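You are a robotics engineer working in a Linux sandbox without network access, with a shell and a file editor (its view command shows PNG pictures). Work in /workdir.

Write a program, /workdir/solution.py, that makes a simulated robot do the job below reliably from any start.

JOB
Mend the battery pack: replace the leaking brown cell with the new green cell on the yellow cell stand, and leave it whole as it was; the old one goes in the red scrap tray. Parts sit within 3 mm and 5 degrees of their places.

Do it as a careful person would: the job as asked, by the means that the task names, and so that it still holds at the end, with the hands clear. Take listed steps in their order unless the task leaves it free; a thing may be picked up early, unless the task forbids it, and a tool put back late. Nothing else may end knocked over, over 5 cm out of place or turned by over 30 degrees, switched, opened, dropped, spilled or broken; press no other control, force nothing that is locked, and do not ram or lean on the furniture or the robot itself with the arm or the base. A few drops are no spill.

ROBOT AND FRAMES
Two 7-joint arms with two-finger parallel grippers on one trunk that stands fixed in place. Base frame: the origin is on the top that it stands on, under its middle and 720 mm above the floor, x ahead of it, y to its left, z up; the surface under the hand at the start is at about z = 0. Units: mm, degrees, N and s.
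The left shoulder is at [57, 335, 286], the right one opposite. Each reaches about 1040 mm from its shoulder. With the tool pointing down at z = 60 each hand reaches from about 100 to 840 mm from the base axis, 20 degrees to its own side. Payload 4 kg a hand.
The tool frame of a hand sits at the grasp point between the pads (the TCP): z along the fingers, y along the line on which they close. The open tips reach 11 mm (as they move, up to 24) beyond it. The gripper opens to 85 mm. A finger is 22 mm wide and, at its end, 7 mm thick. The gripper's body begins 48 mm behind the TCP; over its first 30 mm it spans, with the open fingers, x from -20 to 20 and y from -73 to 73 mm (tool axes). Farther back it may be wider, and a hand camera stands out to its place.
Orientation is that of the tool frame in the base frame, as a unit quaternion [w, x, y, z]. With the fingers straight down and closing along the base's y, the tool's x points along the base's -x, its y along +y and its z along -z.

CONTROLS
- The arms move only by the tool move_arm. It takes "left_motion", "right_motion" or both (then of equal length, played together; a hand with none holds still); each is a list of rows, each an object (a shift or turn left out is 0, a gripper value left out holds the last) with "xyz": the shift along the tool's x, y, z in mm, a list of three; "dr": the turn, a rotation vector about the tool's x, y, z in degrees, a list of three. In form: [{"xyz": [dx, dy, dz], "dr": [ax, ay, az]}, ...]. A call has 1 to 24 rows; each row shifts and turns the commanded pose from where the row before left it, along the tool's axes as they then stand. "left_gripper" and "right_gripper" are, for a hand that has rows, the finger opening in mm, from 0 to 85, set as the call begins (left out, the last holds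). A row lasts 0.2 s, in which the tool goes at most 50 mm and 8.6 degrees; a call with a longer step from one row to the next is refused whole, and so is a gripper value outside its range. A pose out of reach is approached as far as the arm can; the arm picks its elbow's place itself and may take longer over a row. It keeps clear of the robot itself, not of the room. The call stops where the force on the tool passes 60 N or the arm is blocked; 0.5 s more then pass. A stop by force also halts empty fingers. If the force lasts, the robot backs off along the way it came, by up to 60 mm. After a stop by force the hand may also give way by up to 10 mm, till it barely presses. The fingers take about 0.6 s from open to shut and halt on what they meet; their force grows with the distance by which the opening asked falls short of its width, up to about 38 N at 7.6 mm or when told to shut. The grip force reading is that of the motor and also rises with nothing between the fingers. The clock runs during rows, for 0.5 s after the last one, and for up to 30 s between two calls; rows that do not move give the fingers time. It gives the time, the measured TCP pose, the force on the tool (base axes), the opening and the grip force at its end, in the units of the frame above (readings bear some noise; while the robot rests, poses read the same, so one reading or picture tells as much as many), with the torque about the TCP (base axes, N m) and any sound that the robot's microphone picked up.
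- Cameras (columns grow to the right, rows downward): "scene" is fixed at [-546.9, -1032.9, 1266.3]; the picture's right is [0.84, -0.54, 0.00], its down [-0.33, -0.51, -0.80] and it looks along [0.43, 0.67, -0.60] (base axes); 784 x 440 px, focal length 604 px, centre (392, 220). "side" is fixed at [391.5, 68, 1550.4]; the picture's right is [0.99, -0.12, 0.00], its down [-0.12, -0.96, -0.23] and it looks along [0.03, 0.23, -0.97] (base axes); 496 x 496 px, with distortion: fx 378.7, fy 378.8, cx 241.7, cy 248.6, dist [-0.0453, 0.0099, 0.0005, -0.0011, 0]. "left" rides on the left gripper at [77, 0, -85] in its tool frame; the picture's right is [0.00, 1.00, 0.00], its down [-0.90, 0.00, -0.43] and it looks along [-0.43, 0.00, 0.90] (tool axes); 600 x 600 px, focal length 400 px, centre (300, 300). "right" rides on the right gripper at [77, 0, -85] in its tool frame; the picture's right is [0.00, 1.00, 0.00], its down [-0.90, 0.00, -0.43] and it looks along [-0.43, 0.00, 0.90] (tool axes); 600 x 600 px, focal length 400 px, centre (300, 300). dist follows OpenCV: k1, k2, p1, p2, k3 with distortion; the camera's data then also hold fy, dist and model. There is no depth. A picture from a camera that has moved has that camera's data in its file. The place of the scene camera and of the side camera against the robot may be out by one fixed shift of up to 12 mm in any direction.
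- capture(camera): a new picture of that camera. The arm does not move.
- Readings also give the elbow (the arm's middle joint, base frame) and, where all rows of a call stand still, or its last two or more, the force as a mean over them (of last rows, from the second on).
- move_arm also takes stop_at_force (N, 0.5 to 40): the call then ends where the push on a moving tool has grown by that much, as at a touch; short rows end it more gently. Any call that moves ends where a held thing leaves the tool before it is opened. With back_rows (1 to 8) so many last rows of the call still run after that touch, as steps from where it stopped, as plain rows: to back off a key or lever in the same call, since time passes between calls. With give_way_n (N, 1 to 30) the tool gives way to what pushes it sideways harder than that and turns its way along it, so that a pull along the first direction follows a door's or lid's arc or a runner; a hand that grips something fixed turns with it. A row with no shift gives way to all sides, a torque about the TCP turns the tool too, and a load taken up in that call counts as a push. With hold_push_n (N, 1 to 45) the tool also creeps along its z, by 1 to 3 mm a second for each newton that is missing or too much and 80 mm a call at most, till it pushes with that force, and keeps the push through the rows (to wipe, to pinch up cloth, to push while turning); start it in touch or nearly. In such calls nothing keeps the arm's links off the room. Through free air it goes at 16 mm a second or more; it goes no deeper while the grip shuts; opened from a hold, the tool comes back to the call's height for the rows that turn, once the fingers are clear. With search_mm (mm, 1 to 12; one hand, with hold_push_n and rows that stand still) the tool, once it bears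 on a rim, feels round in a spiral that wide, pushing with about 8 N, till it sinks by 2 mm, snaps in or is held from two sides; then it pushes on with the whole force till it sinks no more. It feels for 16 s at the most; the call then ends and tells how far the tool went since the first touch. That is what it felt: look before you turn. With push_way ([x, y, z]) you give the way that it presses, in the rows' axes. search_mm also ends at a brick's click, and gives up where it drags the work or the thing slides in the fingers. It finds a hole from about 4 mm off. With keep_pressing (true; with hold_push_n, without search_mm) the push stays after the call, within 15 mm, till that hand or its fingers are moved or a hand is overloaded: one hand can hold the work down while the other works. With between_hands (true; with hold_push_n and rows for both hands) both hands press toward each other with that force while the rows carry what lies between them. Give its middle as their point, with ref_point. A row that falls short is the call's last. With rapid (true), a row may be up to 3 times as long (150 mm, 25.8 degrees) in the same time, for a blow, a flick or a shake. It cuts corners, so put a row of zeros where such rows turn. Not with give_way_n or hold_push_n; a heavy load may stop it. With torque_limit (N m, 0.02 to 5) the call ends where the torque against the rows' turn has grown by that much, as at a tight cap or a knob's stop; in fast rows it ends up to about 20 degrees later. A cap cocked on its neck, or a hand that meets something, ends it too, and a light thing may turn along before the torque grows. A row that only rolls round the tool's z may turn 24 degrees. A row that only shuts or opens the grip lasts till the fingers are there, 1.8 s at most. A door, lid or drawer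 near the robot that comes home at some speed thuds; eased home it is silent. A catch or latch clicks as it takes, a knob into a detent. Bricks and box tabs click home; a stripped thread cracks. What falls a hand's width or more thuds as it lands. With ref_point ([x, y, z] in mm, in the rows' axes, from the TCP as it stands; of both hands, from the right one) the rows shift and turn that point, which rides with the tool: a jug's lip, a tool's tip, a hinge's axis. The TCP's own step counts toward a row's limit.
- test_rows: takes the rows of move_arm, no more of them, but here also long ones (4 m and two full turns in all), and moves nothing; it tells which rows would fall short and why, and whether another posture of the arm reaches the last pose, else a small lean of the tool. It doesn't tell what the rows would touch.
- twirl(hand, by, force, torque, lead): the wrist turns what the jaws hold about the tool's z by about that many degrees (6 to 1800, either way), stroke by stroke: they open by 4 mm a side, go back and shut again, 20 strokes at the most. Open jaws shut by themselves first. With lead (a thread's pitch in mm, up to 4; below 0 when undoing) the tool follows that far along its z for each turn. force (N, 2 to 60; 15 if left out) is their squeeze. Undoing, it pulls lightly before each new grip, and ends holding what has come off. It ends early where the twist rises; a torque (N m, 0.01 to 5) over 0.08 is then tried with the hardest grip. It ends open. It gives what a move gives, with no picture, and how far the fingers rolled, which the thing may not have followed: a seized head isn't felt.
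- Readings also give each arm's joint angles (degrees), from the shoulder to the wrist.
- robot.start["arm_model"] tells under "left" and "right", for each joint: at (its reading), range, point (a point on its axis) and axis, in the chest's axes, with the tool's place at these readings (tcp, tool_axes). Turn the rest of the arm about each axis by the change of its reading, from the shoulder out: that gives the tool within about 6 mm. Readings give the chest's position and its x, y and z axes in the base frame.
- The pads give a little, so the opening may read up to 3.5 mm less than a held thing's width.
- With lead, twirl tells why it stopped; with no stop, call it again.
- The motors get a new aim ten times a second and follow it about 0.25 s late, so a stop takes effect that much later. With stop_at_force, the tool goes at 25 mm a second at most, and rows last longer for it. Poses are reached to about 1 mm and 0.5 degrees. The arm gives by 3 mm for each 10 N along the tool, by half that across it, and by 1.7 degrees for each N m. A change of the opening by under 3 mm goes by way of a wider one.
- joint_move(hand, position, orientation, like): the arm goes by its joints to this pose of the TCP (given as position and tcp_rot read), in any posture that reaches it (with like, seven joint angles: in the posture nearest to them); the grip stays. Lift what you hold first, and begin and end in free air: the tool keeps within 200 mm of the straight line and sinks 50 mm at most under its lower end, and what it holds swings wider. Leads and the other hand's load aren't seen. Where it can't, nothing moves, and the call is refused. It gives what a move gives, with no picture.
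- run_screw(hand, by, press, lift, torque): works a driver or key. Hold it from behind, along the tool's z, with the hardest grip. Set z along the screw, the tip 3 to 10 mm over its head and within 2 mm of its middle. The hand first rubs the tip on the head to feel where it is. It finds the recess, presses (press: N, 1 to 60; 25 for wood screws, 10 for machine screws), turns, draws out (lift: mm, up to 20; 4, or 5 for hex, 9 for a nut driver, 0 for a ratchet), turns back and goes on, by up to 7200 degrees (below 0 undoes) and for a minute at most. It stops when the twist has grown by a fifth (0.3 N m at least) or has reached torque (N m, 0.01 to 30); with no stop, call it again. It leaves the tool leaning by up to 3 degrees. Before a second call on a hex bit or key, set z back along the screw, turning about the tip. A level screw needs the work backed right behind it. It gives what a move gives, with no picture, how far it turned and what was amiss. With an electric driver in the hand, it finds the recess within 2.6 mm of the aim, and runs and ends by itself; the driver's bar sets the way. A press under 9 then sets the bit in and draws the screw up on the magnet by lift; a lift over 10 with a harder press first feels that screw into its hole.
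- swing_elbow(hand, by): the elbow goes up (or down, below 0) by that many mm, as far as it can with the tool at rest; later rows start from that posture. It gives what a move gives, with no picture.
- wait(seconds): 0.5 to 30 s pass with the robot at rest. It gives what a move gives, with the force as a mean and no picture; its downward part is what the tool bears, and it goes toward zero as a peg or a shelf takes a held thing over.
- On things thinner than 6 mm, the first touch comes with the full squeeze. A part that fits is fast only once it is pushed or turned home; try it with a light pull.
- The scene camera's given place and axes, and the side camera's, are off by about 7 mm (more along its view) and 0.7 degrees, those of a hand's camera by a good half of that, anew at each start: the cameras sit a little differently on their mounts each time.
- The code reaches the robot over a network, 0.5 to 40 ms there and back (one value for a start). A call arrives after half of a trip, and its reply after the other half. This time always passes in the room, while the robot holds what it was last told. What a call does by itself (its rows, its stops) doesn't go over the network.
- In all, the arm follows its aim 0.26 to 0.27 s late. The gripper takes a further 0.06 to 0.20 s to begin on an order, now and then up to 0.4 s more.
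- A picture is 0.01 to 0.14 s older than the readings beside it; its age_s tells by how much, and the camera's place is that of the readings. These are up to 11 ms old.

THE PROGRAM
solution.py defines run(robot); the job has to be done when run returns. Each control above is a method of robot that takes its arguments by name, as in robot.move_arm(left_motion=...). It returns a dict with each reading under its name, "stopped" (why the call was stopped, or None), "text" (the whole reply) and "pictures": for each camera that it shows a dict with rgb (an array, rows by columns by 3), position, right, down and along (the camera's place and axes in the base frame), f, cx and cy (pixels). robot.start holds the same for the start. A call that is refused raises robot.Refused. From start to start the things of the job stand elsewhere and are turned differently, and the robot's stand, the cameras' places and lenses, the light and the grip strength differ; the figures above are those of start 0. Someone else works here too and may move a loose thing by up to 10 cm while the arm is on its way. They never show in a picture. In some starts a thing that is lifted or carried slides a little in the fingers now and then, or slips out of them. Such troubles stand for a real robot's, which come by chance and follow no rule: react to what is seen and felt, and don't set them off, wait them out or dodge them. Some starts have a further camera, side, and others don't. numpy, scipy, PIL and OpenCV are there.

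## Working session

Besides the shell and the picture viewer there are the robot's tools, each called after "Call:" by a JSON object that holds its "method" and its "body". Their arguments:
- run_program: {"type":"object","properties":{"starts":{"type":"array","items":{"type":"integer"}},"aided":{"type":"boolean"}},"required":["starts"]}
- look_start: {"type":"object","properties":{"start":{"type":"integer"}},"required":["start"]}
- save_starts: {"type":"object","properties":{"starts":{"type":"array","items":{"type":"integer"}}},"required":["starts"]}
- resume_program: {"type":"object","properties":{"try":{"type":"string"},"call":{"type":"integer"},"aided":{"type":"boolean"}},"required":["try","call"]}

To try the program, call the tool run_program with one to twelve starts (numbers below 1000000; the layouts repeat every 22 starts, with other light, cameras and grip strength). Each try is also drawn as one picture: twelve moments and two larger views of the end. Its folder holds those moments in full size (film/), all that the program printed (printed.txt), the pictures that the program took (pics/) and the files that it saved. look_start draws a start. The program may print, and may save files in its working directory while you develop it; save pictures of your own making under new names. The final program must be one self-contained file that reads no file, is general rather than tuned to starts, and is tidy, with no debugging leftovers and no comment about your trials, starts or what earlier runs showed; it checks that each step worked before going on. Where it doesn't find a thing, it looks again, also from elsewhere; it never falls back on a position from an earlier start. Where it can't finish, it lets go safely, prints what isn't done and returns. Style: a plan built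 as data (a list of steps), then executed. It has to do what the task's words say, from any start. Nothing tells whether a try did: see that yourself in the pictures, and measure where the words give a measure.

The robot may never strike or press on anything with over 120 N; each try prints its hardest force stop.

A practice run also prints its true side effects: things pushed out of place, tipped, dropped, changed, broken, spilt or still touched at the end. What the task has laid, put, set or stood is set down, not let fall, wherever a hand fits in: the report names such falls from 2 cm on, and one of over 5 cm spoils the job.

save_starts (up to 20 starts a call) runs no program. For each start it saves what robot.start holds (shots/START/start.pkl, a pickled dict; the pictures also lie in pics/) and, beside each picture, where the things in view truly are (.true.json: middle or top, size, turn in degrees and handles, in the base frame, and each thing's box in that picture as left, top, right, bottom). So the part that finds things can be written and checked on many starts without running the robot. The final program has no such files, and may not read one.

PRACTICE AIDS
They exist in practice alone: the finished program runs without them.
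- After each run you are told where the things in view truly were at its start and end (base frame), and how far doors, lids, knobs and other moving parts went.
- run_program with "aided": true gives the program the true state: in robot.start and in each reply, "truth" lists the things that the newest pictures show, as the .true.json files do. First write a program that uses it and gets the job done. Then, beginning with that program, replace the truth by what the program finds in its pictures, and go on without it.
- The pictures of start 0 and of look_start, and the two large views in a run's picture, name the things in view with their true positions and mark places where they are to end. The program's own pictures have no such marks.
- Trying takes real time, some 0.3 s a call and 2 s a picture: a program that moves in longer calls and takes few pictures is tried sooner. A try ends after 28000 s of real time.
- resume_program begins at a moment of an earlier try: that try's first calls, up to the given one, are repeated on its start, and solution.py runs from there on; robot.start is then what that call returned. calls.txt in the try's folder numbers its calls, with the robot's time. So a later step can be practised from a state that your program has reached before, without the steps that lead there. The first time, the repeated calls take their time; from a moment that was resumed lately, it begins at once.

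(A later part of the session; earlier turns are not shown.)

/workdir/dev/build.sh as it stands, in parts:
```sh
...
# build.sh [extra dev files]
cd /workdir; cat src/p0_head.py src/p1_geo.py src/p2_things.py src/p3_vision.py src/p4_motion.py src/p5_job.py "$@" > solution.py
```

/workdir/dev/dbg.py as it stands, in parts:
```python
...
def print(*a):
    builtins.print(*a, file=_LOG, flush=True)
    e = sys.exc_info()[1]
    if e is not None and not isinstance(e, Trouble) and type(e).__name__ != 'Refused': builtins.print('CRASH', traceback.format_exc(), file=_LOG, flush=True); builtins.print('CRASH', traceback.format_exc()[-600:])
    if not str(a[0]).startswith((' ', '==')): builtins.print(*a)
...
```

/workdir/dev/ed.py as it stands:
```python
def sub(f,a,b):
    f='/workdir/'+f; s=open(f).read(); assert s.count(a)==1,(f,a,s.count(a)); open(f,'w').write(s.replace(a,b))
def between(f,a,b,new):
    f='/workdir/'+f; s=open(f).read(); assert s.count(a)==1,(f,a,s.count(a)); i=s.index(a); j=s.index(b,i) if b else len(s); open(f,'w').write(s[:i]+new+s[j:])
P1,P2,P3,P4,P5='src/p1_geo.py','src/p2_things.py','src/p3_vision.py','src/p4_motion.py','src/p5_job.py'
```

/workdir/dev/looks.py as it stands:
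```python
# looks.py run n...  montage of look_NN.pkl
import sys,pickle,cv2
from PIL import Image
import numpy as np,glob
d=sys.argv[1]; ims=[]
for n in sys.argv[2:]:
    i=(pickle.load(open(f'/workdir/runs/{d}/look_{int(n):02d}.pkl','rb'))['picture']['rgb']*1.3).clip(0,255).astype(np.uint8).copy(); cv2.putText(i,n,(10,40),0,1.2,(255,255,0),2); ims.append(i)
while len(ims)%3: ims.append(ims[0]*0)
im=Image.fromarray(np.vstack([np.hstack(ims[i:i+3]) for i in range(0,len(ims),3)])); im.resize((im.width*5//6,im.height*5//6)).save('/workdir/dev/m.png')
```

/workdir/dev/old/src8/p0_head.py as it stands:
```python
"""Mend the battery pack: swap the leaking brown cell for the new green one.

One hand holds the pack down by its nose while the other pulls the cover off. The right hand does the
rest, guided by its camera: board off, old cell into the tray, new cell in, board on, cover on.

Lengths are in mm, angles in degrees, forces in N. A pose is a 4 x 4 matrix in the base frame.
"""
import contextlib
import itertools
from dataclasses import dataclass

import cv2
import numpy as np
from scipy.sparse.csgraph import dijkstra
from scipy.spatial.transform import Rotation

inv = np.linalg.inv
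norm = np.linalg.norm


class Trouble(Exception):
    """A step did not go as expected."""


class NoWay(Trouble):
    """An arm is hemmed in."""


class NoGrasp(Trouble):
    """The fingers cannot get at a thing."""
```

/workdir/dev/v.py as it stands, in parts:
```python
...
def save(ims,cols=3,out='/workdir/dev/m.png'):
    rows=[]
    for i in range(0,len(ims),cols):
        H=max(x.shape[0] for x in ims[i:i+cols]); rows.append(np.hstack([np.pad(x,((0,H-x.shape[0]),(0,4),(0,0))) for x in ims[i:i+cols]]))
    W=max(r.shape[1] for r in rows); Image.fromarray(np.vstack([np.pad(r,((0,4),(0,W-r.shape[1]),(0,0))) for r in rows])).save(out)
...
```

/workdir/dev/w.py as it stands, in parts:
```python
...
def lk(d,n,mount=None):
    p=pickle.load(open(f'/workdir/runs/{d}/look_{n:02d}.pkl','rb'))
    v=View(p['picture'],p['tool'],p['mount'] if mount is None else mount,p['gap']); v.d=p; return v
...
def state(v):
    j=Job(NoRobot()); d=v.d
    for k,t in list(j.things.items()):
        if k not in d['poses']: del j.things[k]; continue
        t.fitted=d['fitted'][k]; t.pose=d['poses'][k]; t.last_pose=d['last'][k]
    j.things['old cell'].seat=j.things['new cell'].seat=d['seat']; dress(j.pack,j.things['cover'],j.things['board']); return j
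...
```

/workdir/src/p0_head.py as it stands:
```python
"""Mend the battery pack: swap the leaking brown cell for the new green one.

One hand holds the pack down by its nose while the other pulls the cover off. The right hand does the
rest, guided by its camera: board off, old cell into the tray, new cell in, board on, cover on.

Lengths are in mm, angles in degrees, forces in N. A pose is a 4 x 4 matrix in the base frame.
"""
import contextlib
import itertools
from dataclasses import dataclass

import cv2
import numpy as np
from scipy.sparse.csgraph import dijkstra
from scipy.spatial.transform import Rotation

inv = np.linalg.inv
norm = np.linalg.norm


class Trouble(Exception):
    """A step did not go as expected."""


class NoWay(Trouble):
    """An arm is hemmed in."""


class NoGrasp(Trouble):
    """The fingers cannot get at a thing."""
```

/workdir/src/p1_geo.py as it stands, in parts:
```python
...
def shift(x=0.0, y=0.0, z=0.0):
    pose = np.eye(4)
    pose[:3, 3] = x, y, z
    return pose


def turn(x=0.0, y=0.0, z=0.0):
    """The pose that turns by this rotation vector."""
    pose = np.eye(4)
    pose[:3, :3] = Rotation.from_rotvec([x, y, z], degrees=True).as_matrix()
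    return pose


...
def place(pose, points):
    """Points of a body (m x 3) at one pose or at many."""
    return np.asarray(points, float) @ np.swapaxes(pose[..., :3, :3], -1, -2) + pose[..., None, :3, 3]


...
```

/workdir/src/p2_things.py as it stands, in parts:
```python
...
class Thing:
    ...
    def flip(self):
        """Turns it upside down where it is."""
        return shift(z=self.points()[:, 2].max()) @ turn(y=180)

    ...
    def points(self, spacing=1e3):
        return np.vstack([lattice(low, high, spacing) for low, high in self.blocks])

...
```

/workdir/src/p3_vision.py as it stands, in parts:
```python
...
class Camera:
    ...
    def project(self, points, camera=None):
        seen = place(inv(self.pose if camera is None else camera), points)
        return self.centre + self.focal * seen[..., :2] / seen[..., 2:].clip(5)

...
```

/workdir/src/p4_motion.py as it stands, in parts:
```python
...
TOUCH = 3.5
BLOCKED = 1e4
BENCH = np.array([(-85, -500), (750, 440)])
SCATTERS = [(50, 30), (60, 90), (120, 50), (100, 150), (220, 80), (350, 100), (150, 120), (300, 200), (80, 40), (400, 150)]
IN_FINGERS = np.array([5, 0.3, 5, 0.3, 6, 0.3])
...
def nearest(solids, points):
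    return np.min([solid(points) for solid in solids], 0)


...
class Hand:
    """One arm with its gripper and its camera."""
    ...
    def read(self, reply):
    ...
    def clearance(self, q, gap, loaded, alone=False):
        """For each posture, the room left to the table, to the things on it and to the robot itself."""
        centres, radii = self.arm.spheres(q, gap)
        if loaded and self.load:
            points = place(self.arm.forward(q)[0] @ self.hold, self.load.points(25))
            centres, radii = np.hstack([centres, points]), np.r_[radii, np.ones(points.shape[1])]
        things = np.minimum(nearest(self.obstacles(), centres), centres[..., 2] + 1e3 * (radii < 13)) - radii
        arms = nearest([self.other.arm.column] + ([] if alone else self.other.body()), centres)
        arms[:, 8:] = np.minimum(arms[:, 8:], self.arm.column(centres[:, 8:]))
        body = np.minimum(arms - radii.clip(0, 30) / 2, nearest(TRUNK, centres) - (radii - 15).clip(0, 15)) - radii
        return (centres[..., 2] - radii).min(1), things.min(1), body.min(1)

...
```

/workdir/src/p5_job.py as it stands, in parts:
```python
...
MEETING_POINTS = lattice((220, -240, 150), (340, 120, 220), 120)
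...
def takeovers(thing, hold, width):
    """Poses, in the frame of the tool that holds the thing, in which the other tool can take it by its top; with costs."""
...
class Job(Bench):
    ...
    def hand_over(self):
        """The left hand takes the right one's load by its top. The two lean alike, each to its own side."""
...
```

Call:
{"method": "run_program", "body": {"starts": [2233,2234,2235,2236,2237,2238,2239,2240,2241,2242,2243,2244], "aided": true}}

```text
start 2233: the program ran to its end; ended at 347 s after 198 calls; force stops 0; side effects: none; picture: runs/042_start2233/film.png
truly, at the start (base frame, mm): battery pack case middle [198.0, 41.0, 39.0], turned -99.0 degrees; green cell middle [100.0, 148.0, 33.0], turned 27.0 degrees; pack cover middle [201.0, 58.0, 61.0], turned -99.0 degrees; red scrap tray top [60.0, -170.0, 3.0], turned -90.0 degrees; leaflet middle [391.0, 116.0, 133.0], turned -80.0 degrees; soldering station plug middle [774.0, 500.0, 20.0], turned 90.0 degrees; soldering station cord middle [818.0, 515.0, 38.0]; soldering station switch middle [764.0, 669.0, 47.0], slid to 0.0 (shut 0.0, open 8.0); soldering station middle [788.0, 635.0, 12.0], turned 180.0 degrees; yellow cell stand middle [180.0, -125.0, 10.0], turned -90.0 degrees; soldering heat dial middle [808.0, 667.0, 48.0], turned to 0.0 degrees (shut 0.0, open 120.0); film-wrapped thermostat middle [904.0, 619.0, 76.0], turned 94.0 degrees
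truly, at the end (base frame, mm): battery pack case middle [199.0, 42.0, 39.0], turned -98.0 degrees; green cell middle [198.0, 37.0, 37.0], turned -82.0 degrees; pack cover middle [201.0, 59.0, 61.0], turned -98.0 degrees; leaking brown cell middle [60.0, -162.0, 12.0], turned 0.0 degrees; red scrap tray top [60.0, -170.0, 3.0], turned -90.0 degrees; alcohol bottle cap middle [280.0, -660.0, 117.0], turned 90.0 degrees; parts washing cup middle [320.0, -560.0, 25.0], turned 90.0 degrees; cleaning alcohol bottle middle [280.0, -660.0, 58.0], turned 90.0 degrees; dusting brush middle [148.0, -515.0, 4.0], turned 10.0 degrees; blackened fuse middle [150.0, -400.0, 3.0], turned 100.0 degrees
truly, parts that move: soldering station switch slides from 0 (shut) to 8 (open) mm: 0 at the start, 0 to 0 on the way, 0 at the end; soldering heat dial turns from 0 (shut) to 120 (open) degrees: 0 at the start, 0 to 0 on the way, 0 at the end; spares drawer slides from 0 (shut) to 280 (open) mm: 0 at the start, 0 to 0 on the way, 0 at the end; tool drawer slides from 0 (shut) to 280 (open) mm: 0 at the start, 0 to 0 on the way, 0 at the end
put the leaking cell in the scrap tray: the right arm has lost the old cell
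The pack is mended.

start 2234: the program ran to its end; ended at 574 s after 302 calls; force stops 0; side effects: none; picture: runs/042_start2234/film.png
truly, at the start (base frame, mm): battery pack case middle [150.0, 110.0, 39.0], turned -73.0 degrees; green cell middle [103.0, -68.0, 9.0], turned -108.0 degrees; pack cover middle [145.0, 127.0, 61.0], turned -73.0 degrees; red scrap tray top [60.0, -170.0, 3.0], turned -90.0 degrees; leaflet middle [325.0, 128.0, 133.0], turned -90.0 degrees; soldering station plug middle [774.0, 500.0, 20.0], turned 90.0 degrees; yellow cell stand middle [157.0, -112.0, 10.0], turned -111.0 degrees; soldering station cord middle [818.0, 515.0, 38.0]
truly, at the end (base frame, mm): battery pack case middle [150.0, 113.0, 39.0], turned -73.0 degrees; green cell middle [152.0, 108.0, 37.0], turned 30.0 degrees; pack cover middle [145.0, 130.0, 61.0], turned -74.0 degrees; leaking brown cell middle [53.0, -188.0, 12.0], turned -40.0 degrees; red scrap tray top [60.0, -170.0, 3.0], turned -90.0 degrees; alcohol bottle cap middle [280.0, -660.0, 117.0], turned 90.0 degrees; parts washing cup middle [320.0, -560.0, 25.0], turned 90.0 degrees; cleaning alcohol bottle middle [280.0, -660.0, 58.0], turned 90.0 degrees; dusting brush middle [148.0, -515.0, 4.0], turned 10.0 degrees; blackened fuse middle [150.0, -400.0, 3.0], turned 100.0 degrees
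truly, parts that move: spares drawer slides from 0 (shut) to 280 (open) mm: 0 at the start, 0 to 0 on the way, 0 at the end; tool drawer slides from 0 (shut) to 280 (open) mm: 0 at the start, 0 to 0 on the way, 0 at the end
take the cover off: the left arm has lost the cover
fit the contact board: the right arm has lost the board
The pack is mended.

start 2235: the program did not end by itself; ended at 426 s after 231 calls; force stops 0; side effects: bp cover is still touched; picture: runs/042_start2235/film.png
truly, at the start (base frame, mm): battery pack case middle [150.0, 27.0, 39.0], turned -126.0 degrees; green cell middle [322.0, -89.0, 33.0], turned 21.0 degrees; pack cover middle [161.0, 41.0, 61.0], turned -126.0 degrees; red scrap tray top [60.0, -170.0, 3.0], turned -90.0 degrees; leaflet middle [389.0, 172.0, 133.0], turned -103.0 degrees; yellow cell stand middle [180.0, -125.0, 10.0], turned -90.0 degrees
truly, at the end (base frame, mm): battery pack case middle [151.0, 28.0, 39.0], turned -126.0 degrees; green cell middle [188.0, 79.0, 37.0], turned -126.0 degrees; green cell middle [175.0, 60.0, 37.0], turned -126.0 degrees; green cell middle [161.0, 42.0, 37.0], turned -126.0 degrees; green cell middle [148.0, 23.0, 37.0], turned -125.0 degrees; green cell middle [134.0, 5.0, 37.0], turned -126.0 degrees; blue contact board middle [161.0, 41.0, 76.0], turned -127.0 degrees; pack cover middle [151.0, -85.0, 77.0], turned 178.0 degrees; leaking brown cell middle [57.0, -171.0, 12.0], turned -1.0 degrees; red scrap tray top [59.0, -171.0, 3.0], turned -90.0 degrees; yellow cell stand middle [180.0, -125.0, 10.0], turned -90.0 degrees; red scrap tray middle [59.0, -171.0, 12.0], turned -90.0 degrees; leaflet middle [389.0, 172.0, 133.0], turned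 -103.0 degrees; blackened fuse middle [150.0, -400.0, 3.0], turned 100.0 degrees; glass fuse middle [100.0, -400.0, 3.0], turned 100.0 degrees; spares drawer middle [56.0, 120.0, -164.0], slid to 0.0 (shut 0.0, open 280.0)
truly, parts that move: spares drawer slides from 0 (shut) to 280 (open) mm: 0 at the start, 0 to 0 on the way, 0 at the end; tool drawer slides from 0 (shut) to 280 (open) mm: 0 at the start, 0 to 0 on the way, 0 at the end
put the leaking cell in the scrap tray: the right arm has lost the old cell
put the leaking cell in the scrap tray: the right arm has lost the old cell
fit the cover: the right arm has lost the cover

start 2236: the program ran to its end; ended at 497 s after 277 calls; force stops 0; side effects: none; picture: runs/042_start2236/film.png
truly, at the start (base frame, mm): battery pack case middle [111.0, 94.0, 39.0], turned -78.0 degrees; green cell middle [177.0, -189.0, 33.0], turned 112.0 degrees; pack cover middle [108.0, 111.0, 61.0], turned -78.0 degrees; red scrap tray top [60.0, -170.0, 3.0], turned -90.0 degrees; leaflet middle [311.0, 147.0, 133.0], turned -97.0 degrees; yellow cell stand middle [180.0, -125.0, 10.0], turned -90.0 degrees
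truly, at the end (base frame, mm): battery pack case middle [112.0, 97.0, 39.0], turned -78.0 degrees; green cell middle [113.0, 92.0, 37.0], turned -50.0 degrees; pack cover middle [108.0, 115.0, 61.0], turned -78.0 degrees; leaking brown cell middle [55.0, -189.0, 12.0], turned -41.0 degrees; red scrap tray top [60.0, -170.0, 3.0], turned -90.0 degrees; alcohol bottle cap middle [280.0, -660.0, 117.0], turned 90.0 degrees; parts washing cup middle [320.0, -560.0, 25.0], turned 90.0 degrees; cleaning alcohol bottle middle [280.0, -660.0, 58.0], turned 90.0 degrees; dusting brush middle [148.0, -515.0, 4.0], turned 10.0 degrees
truly, parts that move: spares drawer slides from 0 (shut) to 280 (open) mm: 0 at the start, 0 to 0 on the way, 0 at the end; tool drawer slides from 0 (shut) to 280 (open) mm: 0 at the start, 0 to 0 on the way, 0 at the end
take the contact board off: the right arm has lost the board
fit the new cell: the right arm has lost the new cell
fit the new cell: the right arm has lost the new cell
The pack is mended.

start 2237: the program ran to its end; ended at 621 s after 315 calls; force stops 0; side effects: none; picture: runs/042_start2237/film.png
truly, at the start (base frame, mm): battery pack case middle [168.0, 194.0, 39.0], turned -35.0 degrees; green cell middle [182.0, 85.0, 33.0], turned 146.0 degrees; pack cover middle [154.0, 204.0, 61.0], turned -35.0 degrees; red scrap tray top [60.0, -170.0, 3.0], turned -90.0 degrees; leaflet middle [392.0, 90.0, 133.0], turned -87.0 degrees; yellow cell stand middle [180.0, -125.0, 10.0], turned -90.0 degrees; soldering station switch middle [764.0, 669.0, 47.0], slid to 0.0 (shut 0.0, open 8.0)
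truly, at the end (base frame, mm): battery pack case middle [170.0, 195.0, 39.0], turned -34.0 degrees; green cell middle [175.0, 192.0, 37.0], turned -76.0 degrees; pack cover middle [156.0, 205.0, 61.0], turned 145.0 degrees; leaking brown cell middle [51.0, -185.0, 12.0], turned -39.0 degrees; red scrap tray top [60.0, -170.0, 3.0], turned -90.0 degrees; parts washing cup middle [320.0, -560.0, 25.0], turned 90.0 degrees; dusting brush middle [148.0, -515.0, 4.0], turned 10.0 degrees; blackened fuse middle [150.0, -400.0, 3.0], turned 100.0 degrees
truly, parts that move: soldering station switch slides from 0 (shut) to 8 (open) mm: 0 at the start, 0 to 0 on the way, 0 at the end; spares drawer slides from 0 (shut) to 280 (open) mm: 0 at the start, 0 to 0 on the way, 0 at the end; tool drawer slides from 0 (shut) to 280 (open) mm: 0 at the start, 0 to 0 on the way, 0 at the end
take the cover off: the left arm has lost the cover
take the cover off: the board is not in its seat
fit the new cell: the right arm has lost the new cell
The pack is mended.

start 2238: the program ran to its end; ended at 426 s after 231 calls; force stops 0; side effects: none; picture: runs/042_start2238/film.png
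truly, at the start (base frame, mm): battery pack case middle [100.0, 159.0, 39.0], turned -175.0 degrees; green cell middle [234.0, 111.0, 33.0], turned -27.0 degrees; pack cover middle [118.0, 160.0, 61.0], turned -175.0 degrees; red scrap tray top [60.0, -170.0, 3.0], turned -90.0 degrees; leaflet middle [402.0, 186.0, 133.0], turned -87.0 degrees; yellow cell stand middle [180.0, -125.0, 10.0], turned -90.0 degrees; soldering station switch middle [764.0, 669.0, 47.0], slid to 0.0 (shut 0.0, open 8.0); soldering station middle [788.0, 635.0, 12.0], turned -180.0 degrees; soldering heat dial middle [808.0, 667.0, 48.0], turned to 0.0 degrees (shut 0.0, open 120.0); soldering station plug middle [774.0, 500.0, 20.0], turned 90.0 degrees
truly, at the end (base frame, mm): battery pack case middle [100.0, 161.0, 39.0], turned -175.0 degrees; green cell middle [94.0, 160.0, 37.0], turned -22.0 degrees; pack cover middle [117.0, 162.0, 61.0], turned -175.0 degrees; leaking brown cell middle [56.0, -191.0, 12.0], turned -40.0 degrees; red scrap tray top [60.0, -170.0, 3.0], turned -90.0 degrees; alcohol bottle cap middle [280.0, -660.0, 117.0], turned 90.0 degrees; parts washing cup middle [320.0, -560.0, 25.0], turned 90.0 degrees; cleaning alcohol bottle middle [280.0, -660.0, 58.0], turned 90.0 degrees; dusting brush middle [148.0, -515.0, 4.0], turned 10.0 degrees; blackened fuse middle [150.0, -400.0, 3.0], turned 100.0 degrees
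truly, parts that move: soldering station switch slides from 0 (shut) to 8 (open) mm: 0 at the start, 0 to 0 on the way, 0 at the end; soldering heat dial turns from 0 (shut) to 120 (open) degrees: 0 at the start, 0 to 0 on the way, 0 at the end; spares drawer slides from 0 (shut) to 280 (open) mm: 0 at the start, 0 to 0 on the way, 0 at the end
take the cover off: the left arm has lost the cover
The pack is mended.

start 2239: the program ran to its end; ended at 433 s after 219 calls; force stops 0; side effects: none; picture: runs/042_start2239/film.png
truly, at the start (base frame, mm): battery pack case middle [127.0, 157.0, 39.0], turned -109.0 degrees; green cell middle [160.0, 3.0, 33.0], turned -153.0 degrees; pack cover middle [132.0, 174.0, 61.0], turned -109.0 degrees; red scrap tray top [60.0, -170.0, 3.0], turned -90.0 degrees; leaflet middle [351.0, 135.0, 133.0], turned -85.0 degrees; yellow cell stand middle [180.0, -125.0, 10.0], turned -90.0 degrees; soldering station switch middle [764.0, 669.0, 47.0], slid to 0.0 (shut 0.0, open 8.0)
truly, at the end (base frame, mm): battery pack case middle [126.0, 157.0, 39.0], turned -109.0 degrees; green cell middle [124.0, 151.0, 37.0], turned -83.0 degrees; pack cover middle [132.0, 173.0, 61.0], turned -109.0 degrees; leaking brown cell middle [56.0, -191.0, 12.0], turned -41.0 degrees; red scrap tray top [60.0, -170.0, 3.0], turned -90.0 degrees; alcohol bottle cap middle [280.0, -660.0, 117.0], turned 90.0 degrees; parts washing cup middle [320.0, -560.0, 25.0], turned 90.0 degrees; cleaning alcohol bottle middle [280.0, -660.0, 58.0], turned 90.0 degrees; dusting brush middle [148.0, -515.0, 4.0], turned 10.0 degrees; blackened fuse middle [150.0, -400.0, 3.0], turned 100.0 degrees
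truly, parts that move: soldering station switch slides from 0 (shut) to 8 (open) mm: 0 at the start, 0 to 0 on the way, 0 at the end; spares drawer slides from 0 (shut) to 280 (open) mm: 0 at the start, 0 to 0 on the way, 0 at the end; tool drawer slides from 0 (shut) to 280 (open) mm: 0 at the start, 0 to 0 on the way, 0 at the end
take the cover off: the left arm has lost the cover
The pack is mended.

start 2240: the program ran to its end; ended at 498 s after 260 calls; force stops 0; side effects: none; picture: runs/042_start2240/film.png
truly, at the start (base frame, mm): battery pack case middle [136.0, 32.0, 39.0], turned -54.0 degrees; green cell middle [171.0, -214.0, 33.0], turned -25.0 degrees; pack cover middle [126.0, 46.0, 61.0], turned -54.0 degrees; red scrap tray top [60.0, -170.0, 3.0], turned -90.0 degrees; leaflet middle [400.0, 130.0, 133.0], turned -103.0 degrees; parts washing cup middle [320.0, -560.0, 25.0], turned 90.0 degrees; yellow cell stand middle [180.0, -125.0, 10.0], turned -90.0 degrees; alcohol bottle cap middle [280.0, -660.0, 117.0], turned 90.0 degrees; dusting brush middle [148.0, -515.0, 4.0], turned 10.0 degrees
truly, at the end (base frame, mm): battery pack case middle [136.0, 33.0, 39.0], turned -54.0 degrees; green cell middle [99.0, 85.0, 37.0], turned -54.0 degrees; green cell middle [113.0, 67.0, 37.0], turned -54.0 degrees; green cell middle [126.0, 48.0, 37.0], turned -54.0 degrees; green cell middle [140.0, 29.0, 37.0], turned -107.0 degrees; pack cover middle [126.0, 48.0, 61.0], turned -54.0 degrees; leaking brown cell middle [60.0, -163.0, 12.0], turned 0.0 degrees; red scrap tray top [60.0, -171.0, 3.0], turned -90.0 degrees; alcohol bottle cap middle [280.0, -660.0, 117.0], turned 90.0 degrees; parts washing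 cup middle [320.0, -560.0, 25.0], turned 90.0 degrees; cleaning alcohol bottle middle [280.0, -660.0, 58.0], turned 90.0 degrees; dusting brush middle [148.0, -515.0, 4.0], turned 10.0 degrees; blackened fuse middle [150.0, -400.0, 3.0], turned 100.0 degrees
truly, parts that move: spares drawer slides from 0 (shut) to 280 (open) mm: 0 at the start, 0 to 0 on the way, 0 at the end; tool drawer slides from 0 (shut) to 280 (open) mm: 0 at the start, 0 to 0 on the way, 0 at the end
put the leaking cell in the scrap tray: the right arm has lost the old cell
put the leaking cell in the scrap tray: no grasp takes the old cell to its place
fit the contact board: the right arm has lost the board
The pack is mended.

start 2241: the program ran to its end; ended at 392 s after 215 calls; force stops 0; side effects: none; picture: runs/042_start2241/film.png
truly, at the start (base frame, mm): battery pack case middle [201.0, 35.0, 39.0], turned -94.0 degrees; green cell middle [219.0, 166.0, 33.0], turned -70.0 degrees; pack cover middle [202.0, 52.0, 61.0], turned -94.0 degrees; red scrap tray top [60.0, -170.0, 3.0], turned -90.0 degrees; leaflet middle [402.0, 101.0, 133.0], turned -81.0 degrees; yellow cell stand middle [180.0, -125.0, 10.0], turned -90.0 degrees; red scrap tray middle [60.0, -170.0, 12.0], turned -90.0 degrees
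truly, at the end (base frame, mm): battery pack case middle [201.0, 34.0, 39.0], turned -94.0 degrees; pack cover middle [202.0, 52.0, 61.0], turned -94.0 degrees; leaking brown cell middle [51.0, -192.0, 12.0], turned -41.0 degrees; red scrap tray top [60.0, -170.0, 3.0], turned -90.0 degrees; alcohol bottle cap middle [280.0, -660.0, 117.0], turned 90.0 degrees; parts washing cup middle [320.0, -560.0, 25.0], turned 90.0 degrees; cleaning alcohol bottle middle [280.0, -660.0, 58.0], turned 90.0 degrees; dusting brush middle [148.0, -515.0, 4.0], turned 10.0 degrees; blackened fuse middle [150.0, -400.0, 3.0], turned 100.0 degrees
truly, parts that move: spares drawer slides from 0 (shut) to 280 (open) mm: 0 at the start, 0 to 0 on the way, 0 at the end; tool drawer slides from 0 (shut) to 280 (open) mm: 0 at the start, 0 to 0 on the way, 0 at the end
fit the cover: the right arm has lost the cover
The pack is mended.

start 2242: the program ran to its end; ended at 434 s after 229 calls; force stops 0; side effects: none; picture: runs/042_start2242/film.png
truly, at the start (base frame, mm): battery pack case middle [143.0, 125.0, 39.0], turned -83.0 degrees; green cell middle [217.0, -34.0, 33.0], turned 70.0 degrees; pack cover middle [141.0, 143.0, 61.0], turned -83.0 degrees; red scrap tray top [60.0, -170.0, 3.0], turned -90.0 degrees; leaflet middle [399.0, 87.0, 133.0], turned -84.0 degrees; yellow cell stand middle [180.0, -125.0, 10.0], turned -90.0 degrees; soldering station switch middle [764.0, 669.0, 47.0], slid to 0.0 (shut 0.0, open 8.0); soldering station plug middle [774.0, 500.0, 20.0], turned 90.0 degrees; soldering heat dial middle [808.0, 667.0, 48.0], turned to 0.0 degrees (shut 0.0, open 120.0); soldering station middle [788.0, 635.0, 12.0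], turned -180.0 degrees; red scrap tray middle [60.0, -170.0, 12.0], turned -90.0 degrees
truly, at the end (base frame, mm): battery pack case middle [144.0, 126.0, 39.0], turned -83.0 degrees; green cell middle [145.0, 120.0, 37.0], turned 152.0 degrees; pack cover middle [142.0, 143.0, 61.0], turned -83.0 degrees; leaking brown cell middle [52.0, -186.0, 12.0], turned -40.0 degrees; red scrap tray top [60.0, -170.0, 3.0], turned -90.0 degrees; alcohol bottle cap middle [280.0, -660.0, 117.0], turned 90.0 degrees; parts washing cup middle [320.0, -560.0, 25.0], turned 90.0 degrees; cleaning alcohol bottle middle [280.0, -660.0, 58.0], turned 90.0 degrees; dusting brush middle [148.0, -515.0, 4.0], turned 10.0 degrees
truly, parts that move: soldering station switch slides from 0 (shut) to 8 (open) mm: 0 at the start, 0 to 0 on the way, 0 at the end; soldering heat dial turns from 0 (shut) to 120 (open) degrees: 0 at the start, 0 to 0 on the way, 0 at the end; spares drawer slides from 0 (shut) to 280 (open) mm: 0 at the start, 0 to 0 on the way, 0 at the end; tool drawer slides from 0 (shut) to 280 (open) mm: 0 at the start, 0 to 0 on the way, 0 at the end
take the contact board off: the right arm has lost the board
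fit the cover: the right arm has lost the cover
The pack is mended.

start 2243: the program ran to its end; ended at 758 s after 367 calls; force stops 0; side effects: none; picture: runs/042_start2243/film.png
truly, at the start (base frame, mm): battery pack case middle [197.0, 172.0, 39.0], turned -94.0 degrees; green cell middle [99.0, 68.0, 33.0], turned 54.0 degrees; pack cover middle [198.0, 189.0, 61.0], turned -94.0 degrees; red scrap tray top [60.0, -170.0, 3.0], turned -90.0 degrees; leaflet middle [353.0, 186.0, 133.0], turned -88.0 degrees; soldering station switch middle [764.0, 669.0, 47.0], slid to 0.0 (shut 0.0, open 8.0); soldering station plug middle [774.0, 500.0, 20.0], turned 90.0 degrees; soldering station cord middle [818.0, 515.0, 38.0]; soldering station middle [788.0, 635.0, 12.0], turned 180.0 degrees; soldering heat dial middle [808.0, 667.0, 48.0], turned to 0.0 degrees (shut 0.0, open 120.0); yellow cell stand middle [180.0, -125.0, 10.0], turned -90.0 degrees; film-wrapped thermostat middle [904.0, 619.0, 76.0], turned 94.0 degrees
truly, at the end (base frame, mm): battery pack case middle [189.0, 173.0, 39.0], turned -96.0 degrees; green cell middle [188.0, 167.0, 37.0], turned 58.0 degrees; pack cover middle [190.0, 191.0, 61.0], turned -96.0 degrees; leaking brown cell middle [51.0, -185.0, 12.0], turned -39.0 degrees; red scrap tray top [60.0, -170.0, 3.0], turned -90.0 degrees; alcohol bottle cap middle [280.0, -660.0, 117.0], turned 90.0 degrees; parts washing cup middle [320.0, -560.0, 25.0], turned 90.0 degrees; cleaning alcohol bottle middle [280.0, -660.0, 58.0], turned 90.0 degrees; dusting brush middle [148.0, -515.0, 4.0], turned 10.0 degrees; blackened fuse middle [150.0, -400.0, 3.0], turned 100.0 degrees
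truly, parts that move: soldering station switch slides from 0 (shut) to 8 (open) mm: 0 at the start, 0 to 0 on the way, 0 at the end; soldering heat dial turns from 0 (shut) to 120 (open) degrees: 0 at the start, 0 to 0 on the way, 0 at the end; spares drawer slides from 0 (shut) to 280 (open) mm: 0 at the start, 0 to 0 on the way, 0 at the end; tool drawer slides from 0 (shut) to 280 (open) mm: 0 at the start, 0 to 0 on the way, 0 at the end
take the cover off: the left arm has lost the cover
fit the new cell: the right arm has lost the new cell
fit the cover: the fingers shut to 0 mm instead of on the cover
fit the cover: the left arm has lost the cover
The pack is mended.

start 2244: the program ran to its end; ended at 400 s after 215 calls; force stops 0; side effects: none; picture: runs/042_start2244/film.png
truly, at the start (base frame, mm): battery pack case middle [150.0, 48.0, 39.0], turned -106.0 degrees; green cell middle [248.0, 41.0, 33.0], turned -26.0 degrees; pack cover middle [155.0, 64.0, 61.0], turned -106.0 degrees; red scrap tray top [60.0, -170.0, 3.0], turned -90.0 degrees; leaflet middle [393.0, 160.0, 133.0], turned -93.0 degrees; yellow cell stand middle [180.0, -125.0, 10.0], turned -90.0 degrees
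truly, at the end (base frame, mm): battery pack case middle [150.0, 49.0, 39.0], turned -106.0 degrees; green cell middle [149.0, 44.0, 37.0], turned -142.0 degrees; pack cover middle [155.0, 66.0, 61.0], turned -106.0 degrees; leaking brown cell middle [53.0, -189.0, 12.0], turned 140.0 degrees; red scrap tray top [60.0, -170.0, 3.0], turned -90.0 degrees; alcohol bottle cap middle [280.0, -660.0, 117.0], turned 90.0 degrees; parts washing cup middle [320.0, -560.0, 25.0], turned 90.0 degrees; cleaning alcohol bottle middle [280.0, -660.0, 58.0], turned 90.0 degrees; dusting brush middle [148.0, -515.0, 4.0], turned 10.0 degrees; blackened fuse middle [150.0, -400.0, 3.0], turned 100.0 degrees
truly, parts that move: spares drawer slides from 0 (shut) to 280 (open) mm: 0 at the start, 0 to 0 on the way, 0 at the end; tool drawer slides from 0 (shut) to 280 (open) mm: 0 at the start, 0 to 0 on the way, 0 at the end
take the cover off: the left arm has lost the cover
fit the contact board: the right arm has lost the board
The pack is mended.
```

```bash
cd /workdir; ls runs/042_start2235 | grep -v look_; tail -5 runs/042_start2235/printed.txt; tail -25 runs/042_start2235/log.txt | cut -c1-200; tail -5 runs/042_start2235/calls.txt; free -m
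```

```text
calls.txt
film
film.png
log.txt
pics
printed.txt
solution.py
put the leaking cell in the scrap tray: the right arm has lost the old cell
put the leaking cell in the scrap tray: the right arm has lost the old cell
fit the cover: the right arm has lost the cover
  #37 board 0.99 n179 [145.7 143.3   7. ] err [-0.3  0.3  0. ] yaw -91.1/-91.0 tilt 0.0/0
   grasp right board gap 16.0 tcp [145.9 142.7  27.6] lean 0 F[-0.   0.1  0.2]
  #38 held board 0.99 n162 d [ 0.  0. -0.  0. -0.  0.] [145.5 144.8  99.2] err [0.5 0.8 0.2] yaw -91.1/-91.0 tilt 0.4/0
  #39 held board 0.99 n159 d [ 0.  0. -0.  0. -0.  0.] [201.8 -22.9 109.2] err [0.8 0.1 0.2] yaw -125.8/-126.0 tilt 0.1/0
  #39 pack 0.95 n228 [151.4  27.9  39. ] err [ 0.4 -0.1  0. ] yaw -126.0/-126.0 tilt 0.0/0
   seat [161.3  41.6  96.6]
   t341 c183 right [160.8  41.4  97.1] F[-0.1  0.  -0.1] gap 16.0 touch
  #40 pack 0.94 n459 [150.4  27.3  39. ] err [-0.6  0.3  0. ] yaw -126.3/-126.0 tilt 0.0/0
  #40 board 0.89 n183 [160.8  41.4  77.8] err [-0.2  0.4  1.8] yaw -126.3/-126.0 tilt 0.0/0
== fit the cover t345 c187
  #41 cover 0.98 n476 [ 316.3 -224.5   31. ] err [0.3 0.5 0. ] yaw -150.2/-150.0 tilt 0.0/0
  #42 cover 0.84 n450 [ 315.6 -224.6   31. ] err [-0.4  0.4  0. ] yaw -150.4/-150.0 tilt 0.0/0
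   grasp right cover gap 41.9 tcp [ 315.9 -224.2   57. ] lean 0 F[0.1 0.2 0.5]
  #43 held cover 0.59 n303 d [ 0. -0.  0.  0. -0.  0.] [ 315.7 -224.6   77. ] err [ 0.7  0.4 -0. ] yaw -150.6/-150.0 tilt 0.3/0
  DROPPED ('cover', 2, 2, 0, 9, 0) [195.6 -54.4 114.4]
fit the cover: the right arm has lost the cover
  #44 pack 0.90 n435 [150.7  27.3  39. ] err [-0.3 -0.7  0. ] yaw -126.5/-126.0 tilt 0.0/0
  #45 cover 0.92 n180 [151.7 -85.8  32.1] err [-0.3 -0.8  1.1] yaw 178.2/178.0 tilt 109.1/116
  #46 pack 0.89 n574 [150.3  27.7  39. ] err [-0.7 -0.3  0. ] yaw -126.4/-126.0 tilt 0.0/0
  #46 board 0.86 n215 [160.5  41.5  77.6] err [-0.5  0.5  1.6] yaw -126.4/-127.0 tilt 0.0/0
== fit the cover t405 c213
  #47 cover 0.91 n219 [151.7 -85.   31. ] err [-0.3 -0.   0. ] yaw 178.1/178.0 tilt 116.5/116
  #48 cover 0.99 n161 [153.2 -86.4  29.8] err [ 1.2 -1.4 -1.2] yaw 178.2/178.0 tilt 116.3/116
   grasp right cover gap 59.1 tcp [217.6 -81.5  46.2] lean 26 F[-0.1 -0.   0. ]
  #49 held cover 0.89 n92 d [ 0.4  0.3 -1.   0.1 -0.   0.3] [152.2 -85.3  76.8] err [ 1.2 -0.3 -1.2] yaw 178.2/178.0 tilt 116.3/116
227 420.2 s move_arm
228 421.9 s move_arm
229 424.8 s move_arm
230 424.8 s capture
231 426.1 s move_arm
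               total        used        free      shared  buff/cache   available
Mem:            3984         374        3049          13         795        3610
Swap:              0           0           0
```

```bash
cd /workdir && grep -n -E "cover|==|DROP|lost" runs/042_start2237/log.txt | cut -c1-190 | head -70
```

```text
1:  drops [('cover', 1, 1, -1, -4, 0), ('new cell', 1, 2, 9, -4, 0)]
2:== raise the hands t0 c0
3:== find the things on the bench t4 c4
9:== calibrate the hand camera t11 c9
20:== look at the new cell t31 c20
22:== take the cover off t35 c22
25:   grasp left cover gap 42.2 tcp [158.4 201.   89.4] lean 24 F[ 0.5 -0.1  0.2]
29:  #11 held cover 0.81 n488 d [ 0.  0. -0.  0.  0. -0.] [153.7 204.6 122.7] err [-0.3 -0.4 -0.3] yaw -34.5/-35.0 tilt 0.1/0
30:  DROPPED ('cover', 1, 1, -1, -4, 0) [134.6 186.  102.4]
31:take the cover off: the left arm has lost the cover
33:  #13 cover 0.70 n139 [54.6 72.2 20.8] err [-1.4 -0.8 -0.2] yaw -32.1/-32.0 tilt 90.0/90
36:take the cover off: the board is not in its seat
38:== take the cover off t146 c71
39:== take the contact board off t146 c71
45:== find the leaking cell t176 c89
47:== put the leaking cell in the scrap tray t191 c93
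55:== fit the new cell t228 c114
62:  DROPPED ('new cell', 1, 2, 9, -4, 0) [173.4 190.7  91.7]
63:fit the new cell: the right arm has lost the new cell
66:== fit the new cell t262 c136
89:== see that the pack holds five green cells t389 c200
91:== fit the contact board t402 c203
104:== fit the cover t444 c226
105:  #50 cover 0.78 n187 [54.4 71.  20.8] err [-1.6 -2.  -0.2] yaw -32.1/-32.0 tilt 90.0/90
106:  #51 cover 0.82 n197 [56.1 72.8 20.8] err [ 0.1 -0.2 -0.2] yaw 147.9/-32.0 tilt 90.0/90
107:   grasp right cover gap 59.2 tcp [ -4.4 108.8  39.7] lean 20 F[-0.   0.1  0.1]
108:  #52 held cover 0.97 n180 d [-0.  0.  0. -0. -0.  0.] [56.3 72.9 66.8] err [-0.7 -1.1 -0.2] yaw 147.8/-32.0 tilt 89.6/90
109:  #53 held cover 0.85 n161 d [-0.  0.  0. -0. -0.  0.] [ 243.3 -219.7  126.8] err [ 0.3 -0.7 -1.2] yaw -135.6/45.0 tilt 44.9/45
110:   grasp left cover gap 42.1 tcp [ 233.3 -203.4  145.9] lean 45 F[-0.3  0.  -0. ]
111:  #54 held cover 0.63 n350 d [ 0.  0.  0.  0. -0. -0.] [ 314.9 -249.7   75.6] err [ 0.9  0.3 -0.4] yaw -180.0/0.0 tilt 0.2/0
113:  #55 cover 0.99 n484 [ 314.7 -249.6   31. ] err [0.7 0.4 0. ] yaw 180.0/0.0 tilt 0.0/0
114:  #56 cover 0.84 n463 [ 314.1 -249.8   31. ] err [ 0.1  0.2 -0. ] yaw 179.8/0.0 tilt 0.0/0
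115:   grasp right cover gap 41.9 tcp [ 313.9 -250.1   55.7] lean 0 F[-0.   0.2 -0. ]
116:  #57 held cover 0.65 n360 d [ 0. -0.  0. -0. -0.  0.] [ 314.8 -250.    77.4] err [-0.2  0.   0.4] yaw 180.0/0.0 tilt 0.3/0
117:  #58 held cover 0.89 n491 d [ 0. -0.  0. -0. -0.  0.] [103.4 130.6 132.3] err [ 0.4  0.6 -0.7] yaw -34.2/146.0 tilt 0.1/0
122:  #59 cover 0.98 n529 [155.6 204.9  61.7] err [ 0.6 -0.1  0.7] yaw -34.8/145.0 tilt 0.6/0
123:== press the cover home and try it t596 c294
125:   grasp right cover gap 41.9 tcp [155.1 205.3  86.6] lean 0 F[ 0.2  0.4 -0.1]
128:== take the hands away t614 c306
```

```bash
cd /workdir && python dev/looks.py 042_start2237 3 5 7 9 50 59; cat > dev/t.py <<'E'
exec(open('/workdir/dev/w.py').read())
import resource
v=lk('042_start2235',49); j=state(v); c=j.things['cover']; r=j.right
r.load,r.hold,r.width,r.gap=c,v.d['hold'],60,59
print(len(list(takeovers(c,r.hold,60))), len(MEETING_POINTS))
class Stop(Exception): pass
def tr(s,q): raise Stop
Hand.travel=tr; Hand.fingers=lambda s,g:None; j.rest=lambda h:None
resource.setrlimit(resource.RLIMIT_AS,(3<<30,3<<30))
t=time.time()
try: j.hand_over()
except Stop: pass
except MemoryError as e: print('MEM',e)
print(time.time()-t, resource.getrusage(0).ru_maxrss/1e3)
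E
python dev/t.py
```

```text
116 16
16.624258041381836 2365.096
```

View /workdir/dev/m.png

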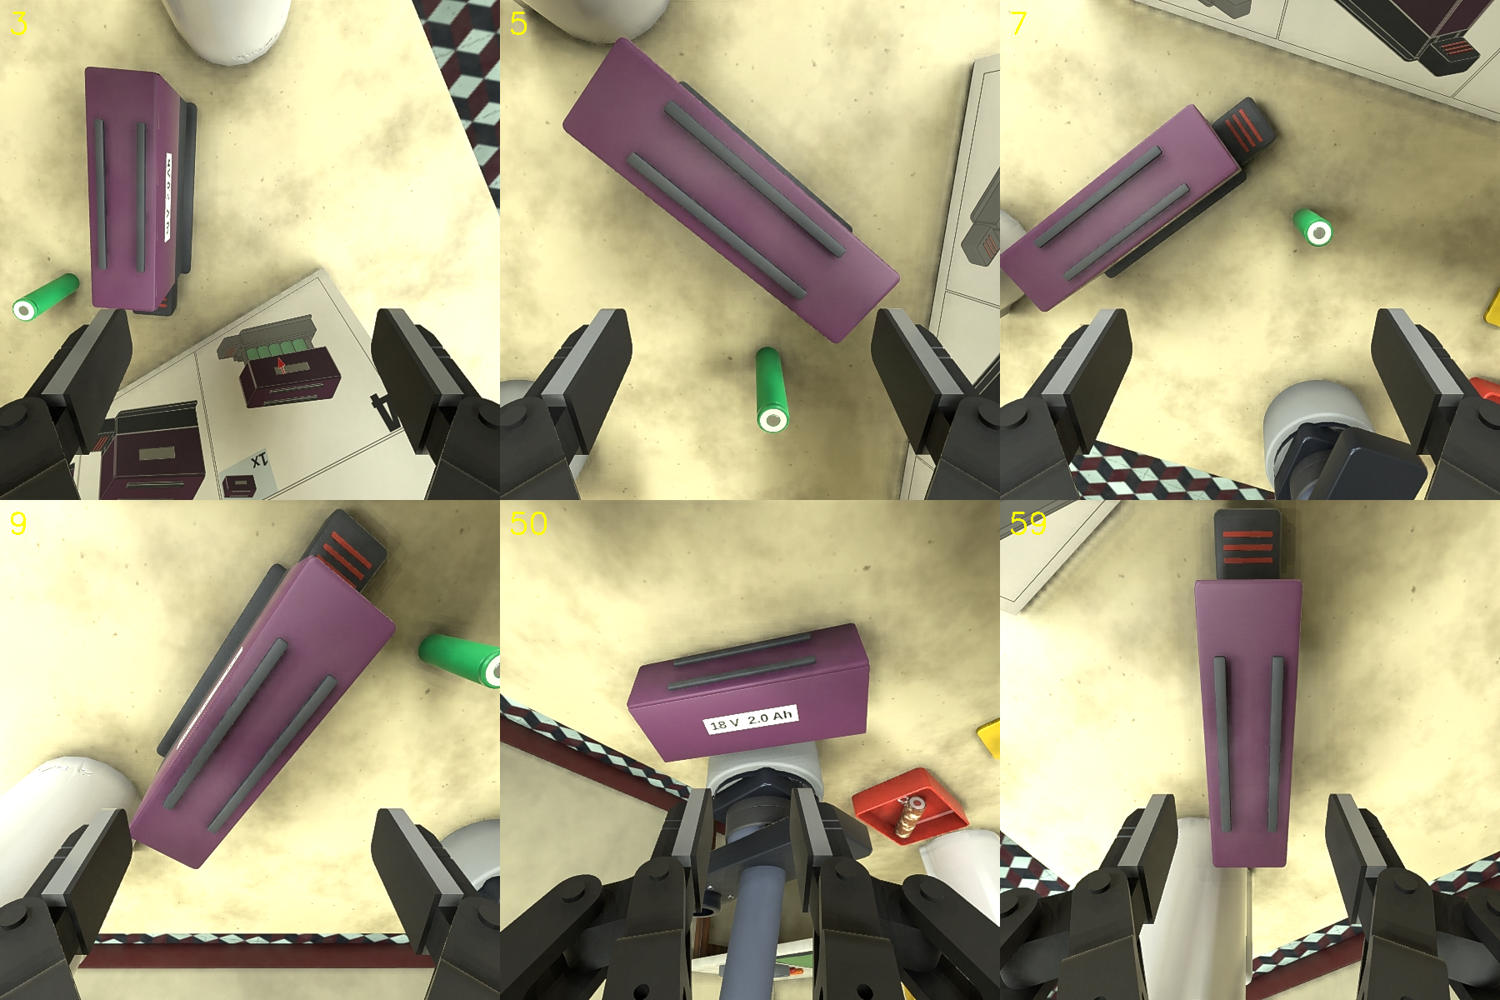

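```bash
cd /workdir && cat > dev/t.py <<'E'
exec(open('/workdir/dev/w.py').read())
ims={1:[],-1:[]}
for d in sorted(glob.glob('/workdir/runs/041_*')):
    d=os.path.basename(d)
    for n in range(1,10):
        v=lk(d,n); P=v.d['poses']['pack']
        if P is None or not v.d['fitted']['cover']: continue
        eye=(inv(P)@v.pose)[:3,3]-(0,0,60); s=int(np.sign(eye[1])); f=(abs(eye[1])-21)/norm(eye)
        c=place(P,[(-73*s,21*s,90),(73*s,21*s,90),(73*s,21*s,30),(-73*s,21*s,30)])
        px=v.project(c)
        if px.min()<0 or px.max()>600: continue
        H=cv2.getPerspectiveTransform(px.astype(np.float32),np.float32([(292,0),(0,0),(0,120),(292,120)]))
        ims[s].append((f,cv2.warpPerspective(v.rgb.astype(np.uint8),H,(292,120))))
rows=[np.hstack([i for f,i in sorted(ims[s],key=lambda t:-t[0])[:5]]) for s in (1,-1)]
Image.fromarray(np.vstack(rows)).save('/workdir/dev/m.png')
E
python dev/t.py
```

```text
(no output)
```

View /workdir/dev/m.png

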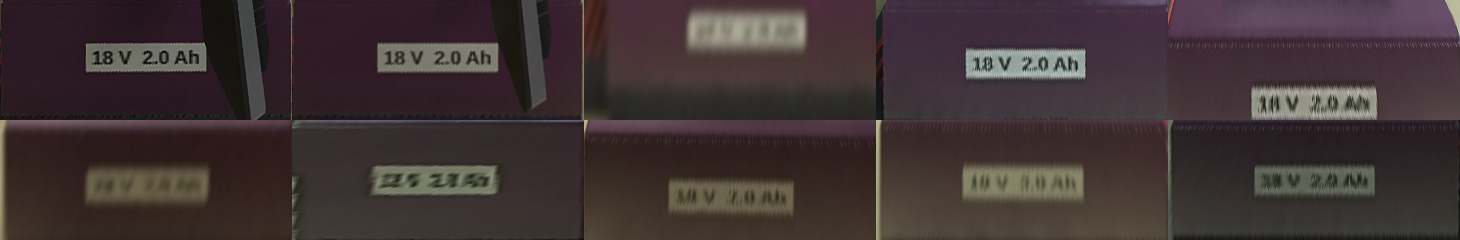

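```bash
cd /workdir && cat > dev/t0.py <<'E'
exec(open('/workdir/dev/ed.py').read())
sub('src/p0_head.py',"import contextlib\n","import contextlib\nimport functools\n")
sub(P4,"    return np.min([solid(points) for solid in solids], 0)","    return functools.reduce(np.minimum, (solid(points) for solid in solids))")
sub(P4,'''to the things on it and to the robot itself."""
''','''to the things on it and to the robot itself."""
        if len(q) > BATCH:
            return np.hstack([self.clearance(part, gap, loaded, alone) for part in np.array_split(q, 2)])
''')
sub(P4,"BLOCKED = 1e4\n","BLOCKED = 1e4\nBATCH = 200         # postures checked at once, to bound the memory\n")
sub(P2,"shift(z=self.points()[:, 2].max()) @ turn(y=180)","shift(z=self.points()[:, 2].max()) @ turn(x=180)")
E
python dev/t0.py; cat > dev/t.py <<'E'
exec(open('/workdir/dev/w.py').read())
import resource
v=lk('042_start2235',49); j=state(v); c=j.things['cover']; r=j.right
r.load,r.hold,r.width,r.gap=c,v.d['hold'],60,59
class Stop(Exception): pass
def tr(s,q): raise Stop
Hand.travel=tr; Hand.fingers=lambda s,g:None; j.rest=lambda h:None
t=time.time()
try: j.hand_over()
except Stop: pass
print(time.time()-t, resource.getrusage(0).ru_maxrss/1e3)
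E
python dev/t.py; /usr/bin/time -f %MkB python dev/fake.py 12 4 | cut -c1-200; cat dev/mc2.py | head -60
```

```text
15.047556161880493 254.384
exec(open('/workdir/dev/mc.py').read().split("if __name__=='__main__':\n  for i in map")[0])
TRIES=3
_rec=Job.take_stock
def rec(s):
    for t in s.lost():
        if t.last_pose is not None: s.P[t.name]=t.last_pose; s.log.append('push>%.0f,%.0f'%tuple(place(t.last_pose,t.points()).mean(0)[:2]))
    _rec(s)
Job.take_stock=rec
def snap(j):
    objs=[j.left,j.right,*j.things.values(),j.R]; S=[{k:(dict(v) if isinstance(v,dict) and k in('q','gap') else v) for k,v in o.__dict__.items()} for o in objs]; P=dict(j.P)
    def back():
        for o,s in zip(objs,S): o.__dict__.update({k:(dict(v) if isinstance(v,dict) and k in('q','gap') else v) for k,v in s.items()})
        j.P.clear(); j.P.update(P); j.log.clear()
    return back
def trials(i,n,only=None):
    j=harness(i,upto=8); rng=np.random.default_rng(i); steps={st[2]:st for st in PLAN if st[1] is Job.fit_in}
    for name in ('new cell','board','cover'):
        t=j.things[name]; home=t.pose.copy(); back=snap(j)
        for k in range(n):
            kind,pose=landing(j,t,rng,home[:2,3])
            if only and only!=(name.split()[-1],k): continue
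            j.log.clear(); t.pose=t.last_pose=j.P[name]=pose; t0=time.time(); t1=j.R.t
            ok=attempt(j,*steps[name]); m=place(pose,t.points()).mean(0)
            builtins.print('MC',i,name.split()[-1],k,kind,'ok' if ok else 'NO',m[:2],place(inv(j.pack.pose),[m])[0,:2],f'cpu{time.time()-t0:.0f} sim{j.R.t-t1:.0f}',' '.join(x.split(': ')[-1] if x.startswith('!!') else x for x in j.log),flush=True)
            if only: return j
            back()
        attempt(j,*steps[name])
if __name__=='__main__':
  for i in map(int,sys.argv[2:]): trials(i,int(sys.argv[1]))bash: /usr/bin/time: No such file or directory
```

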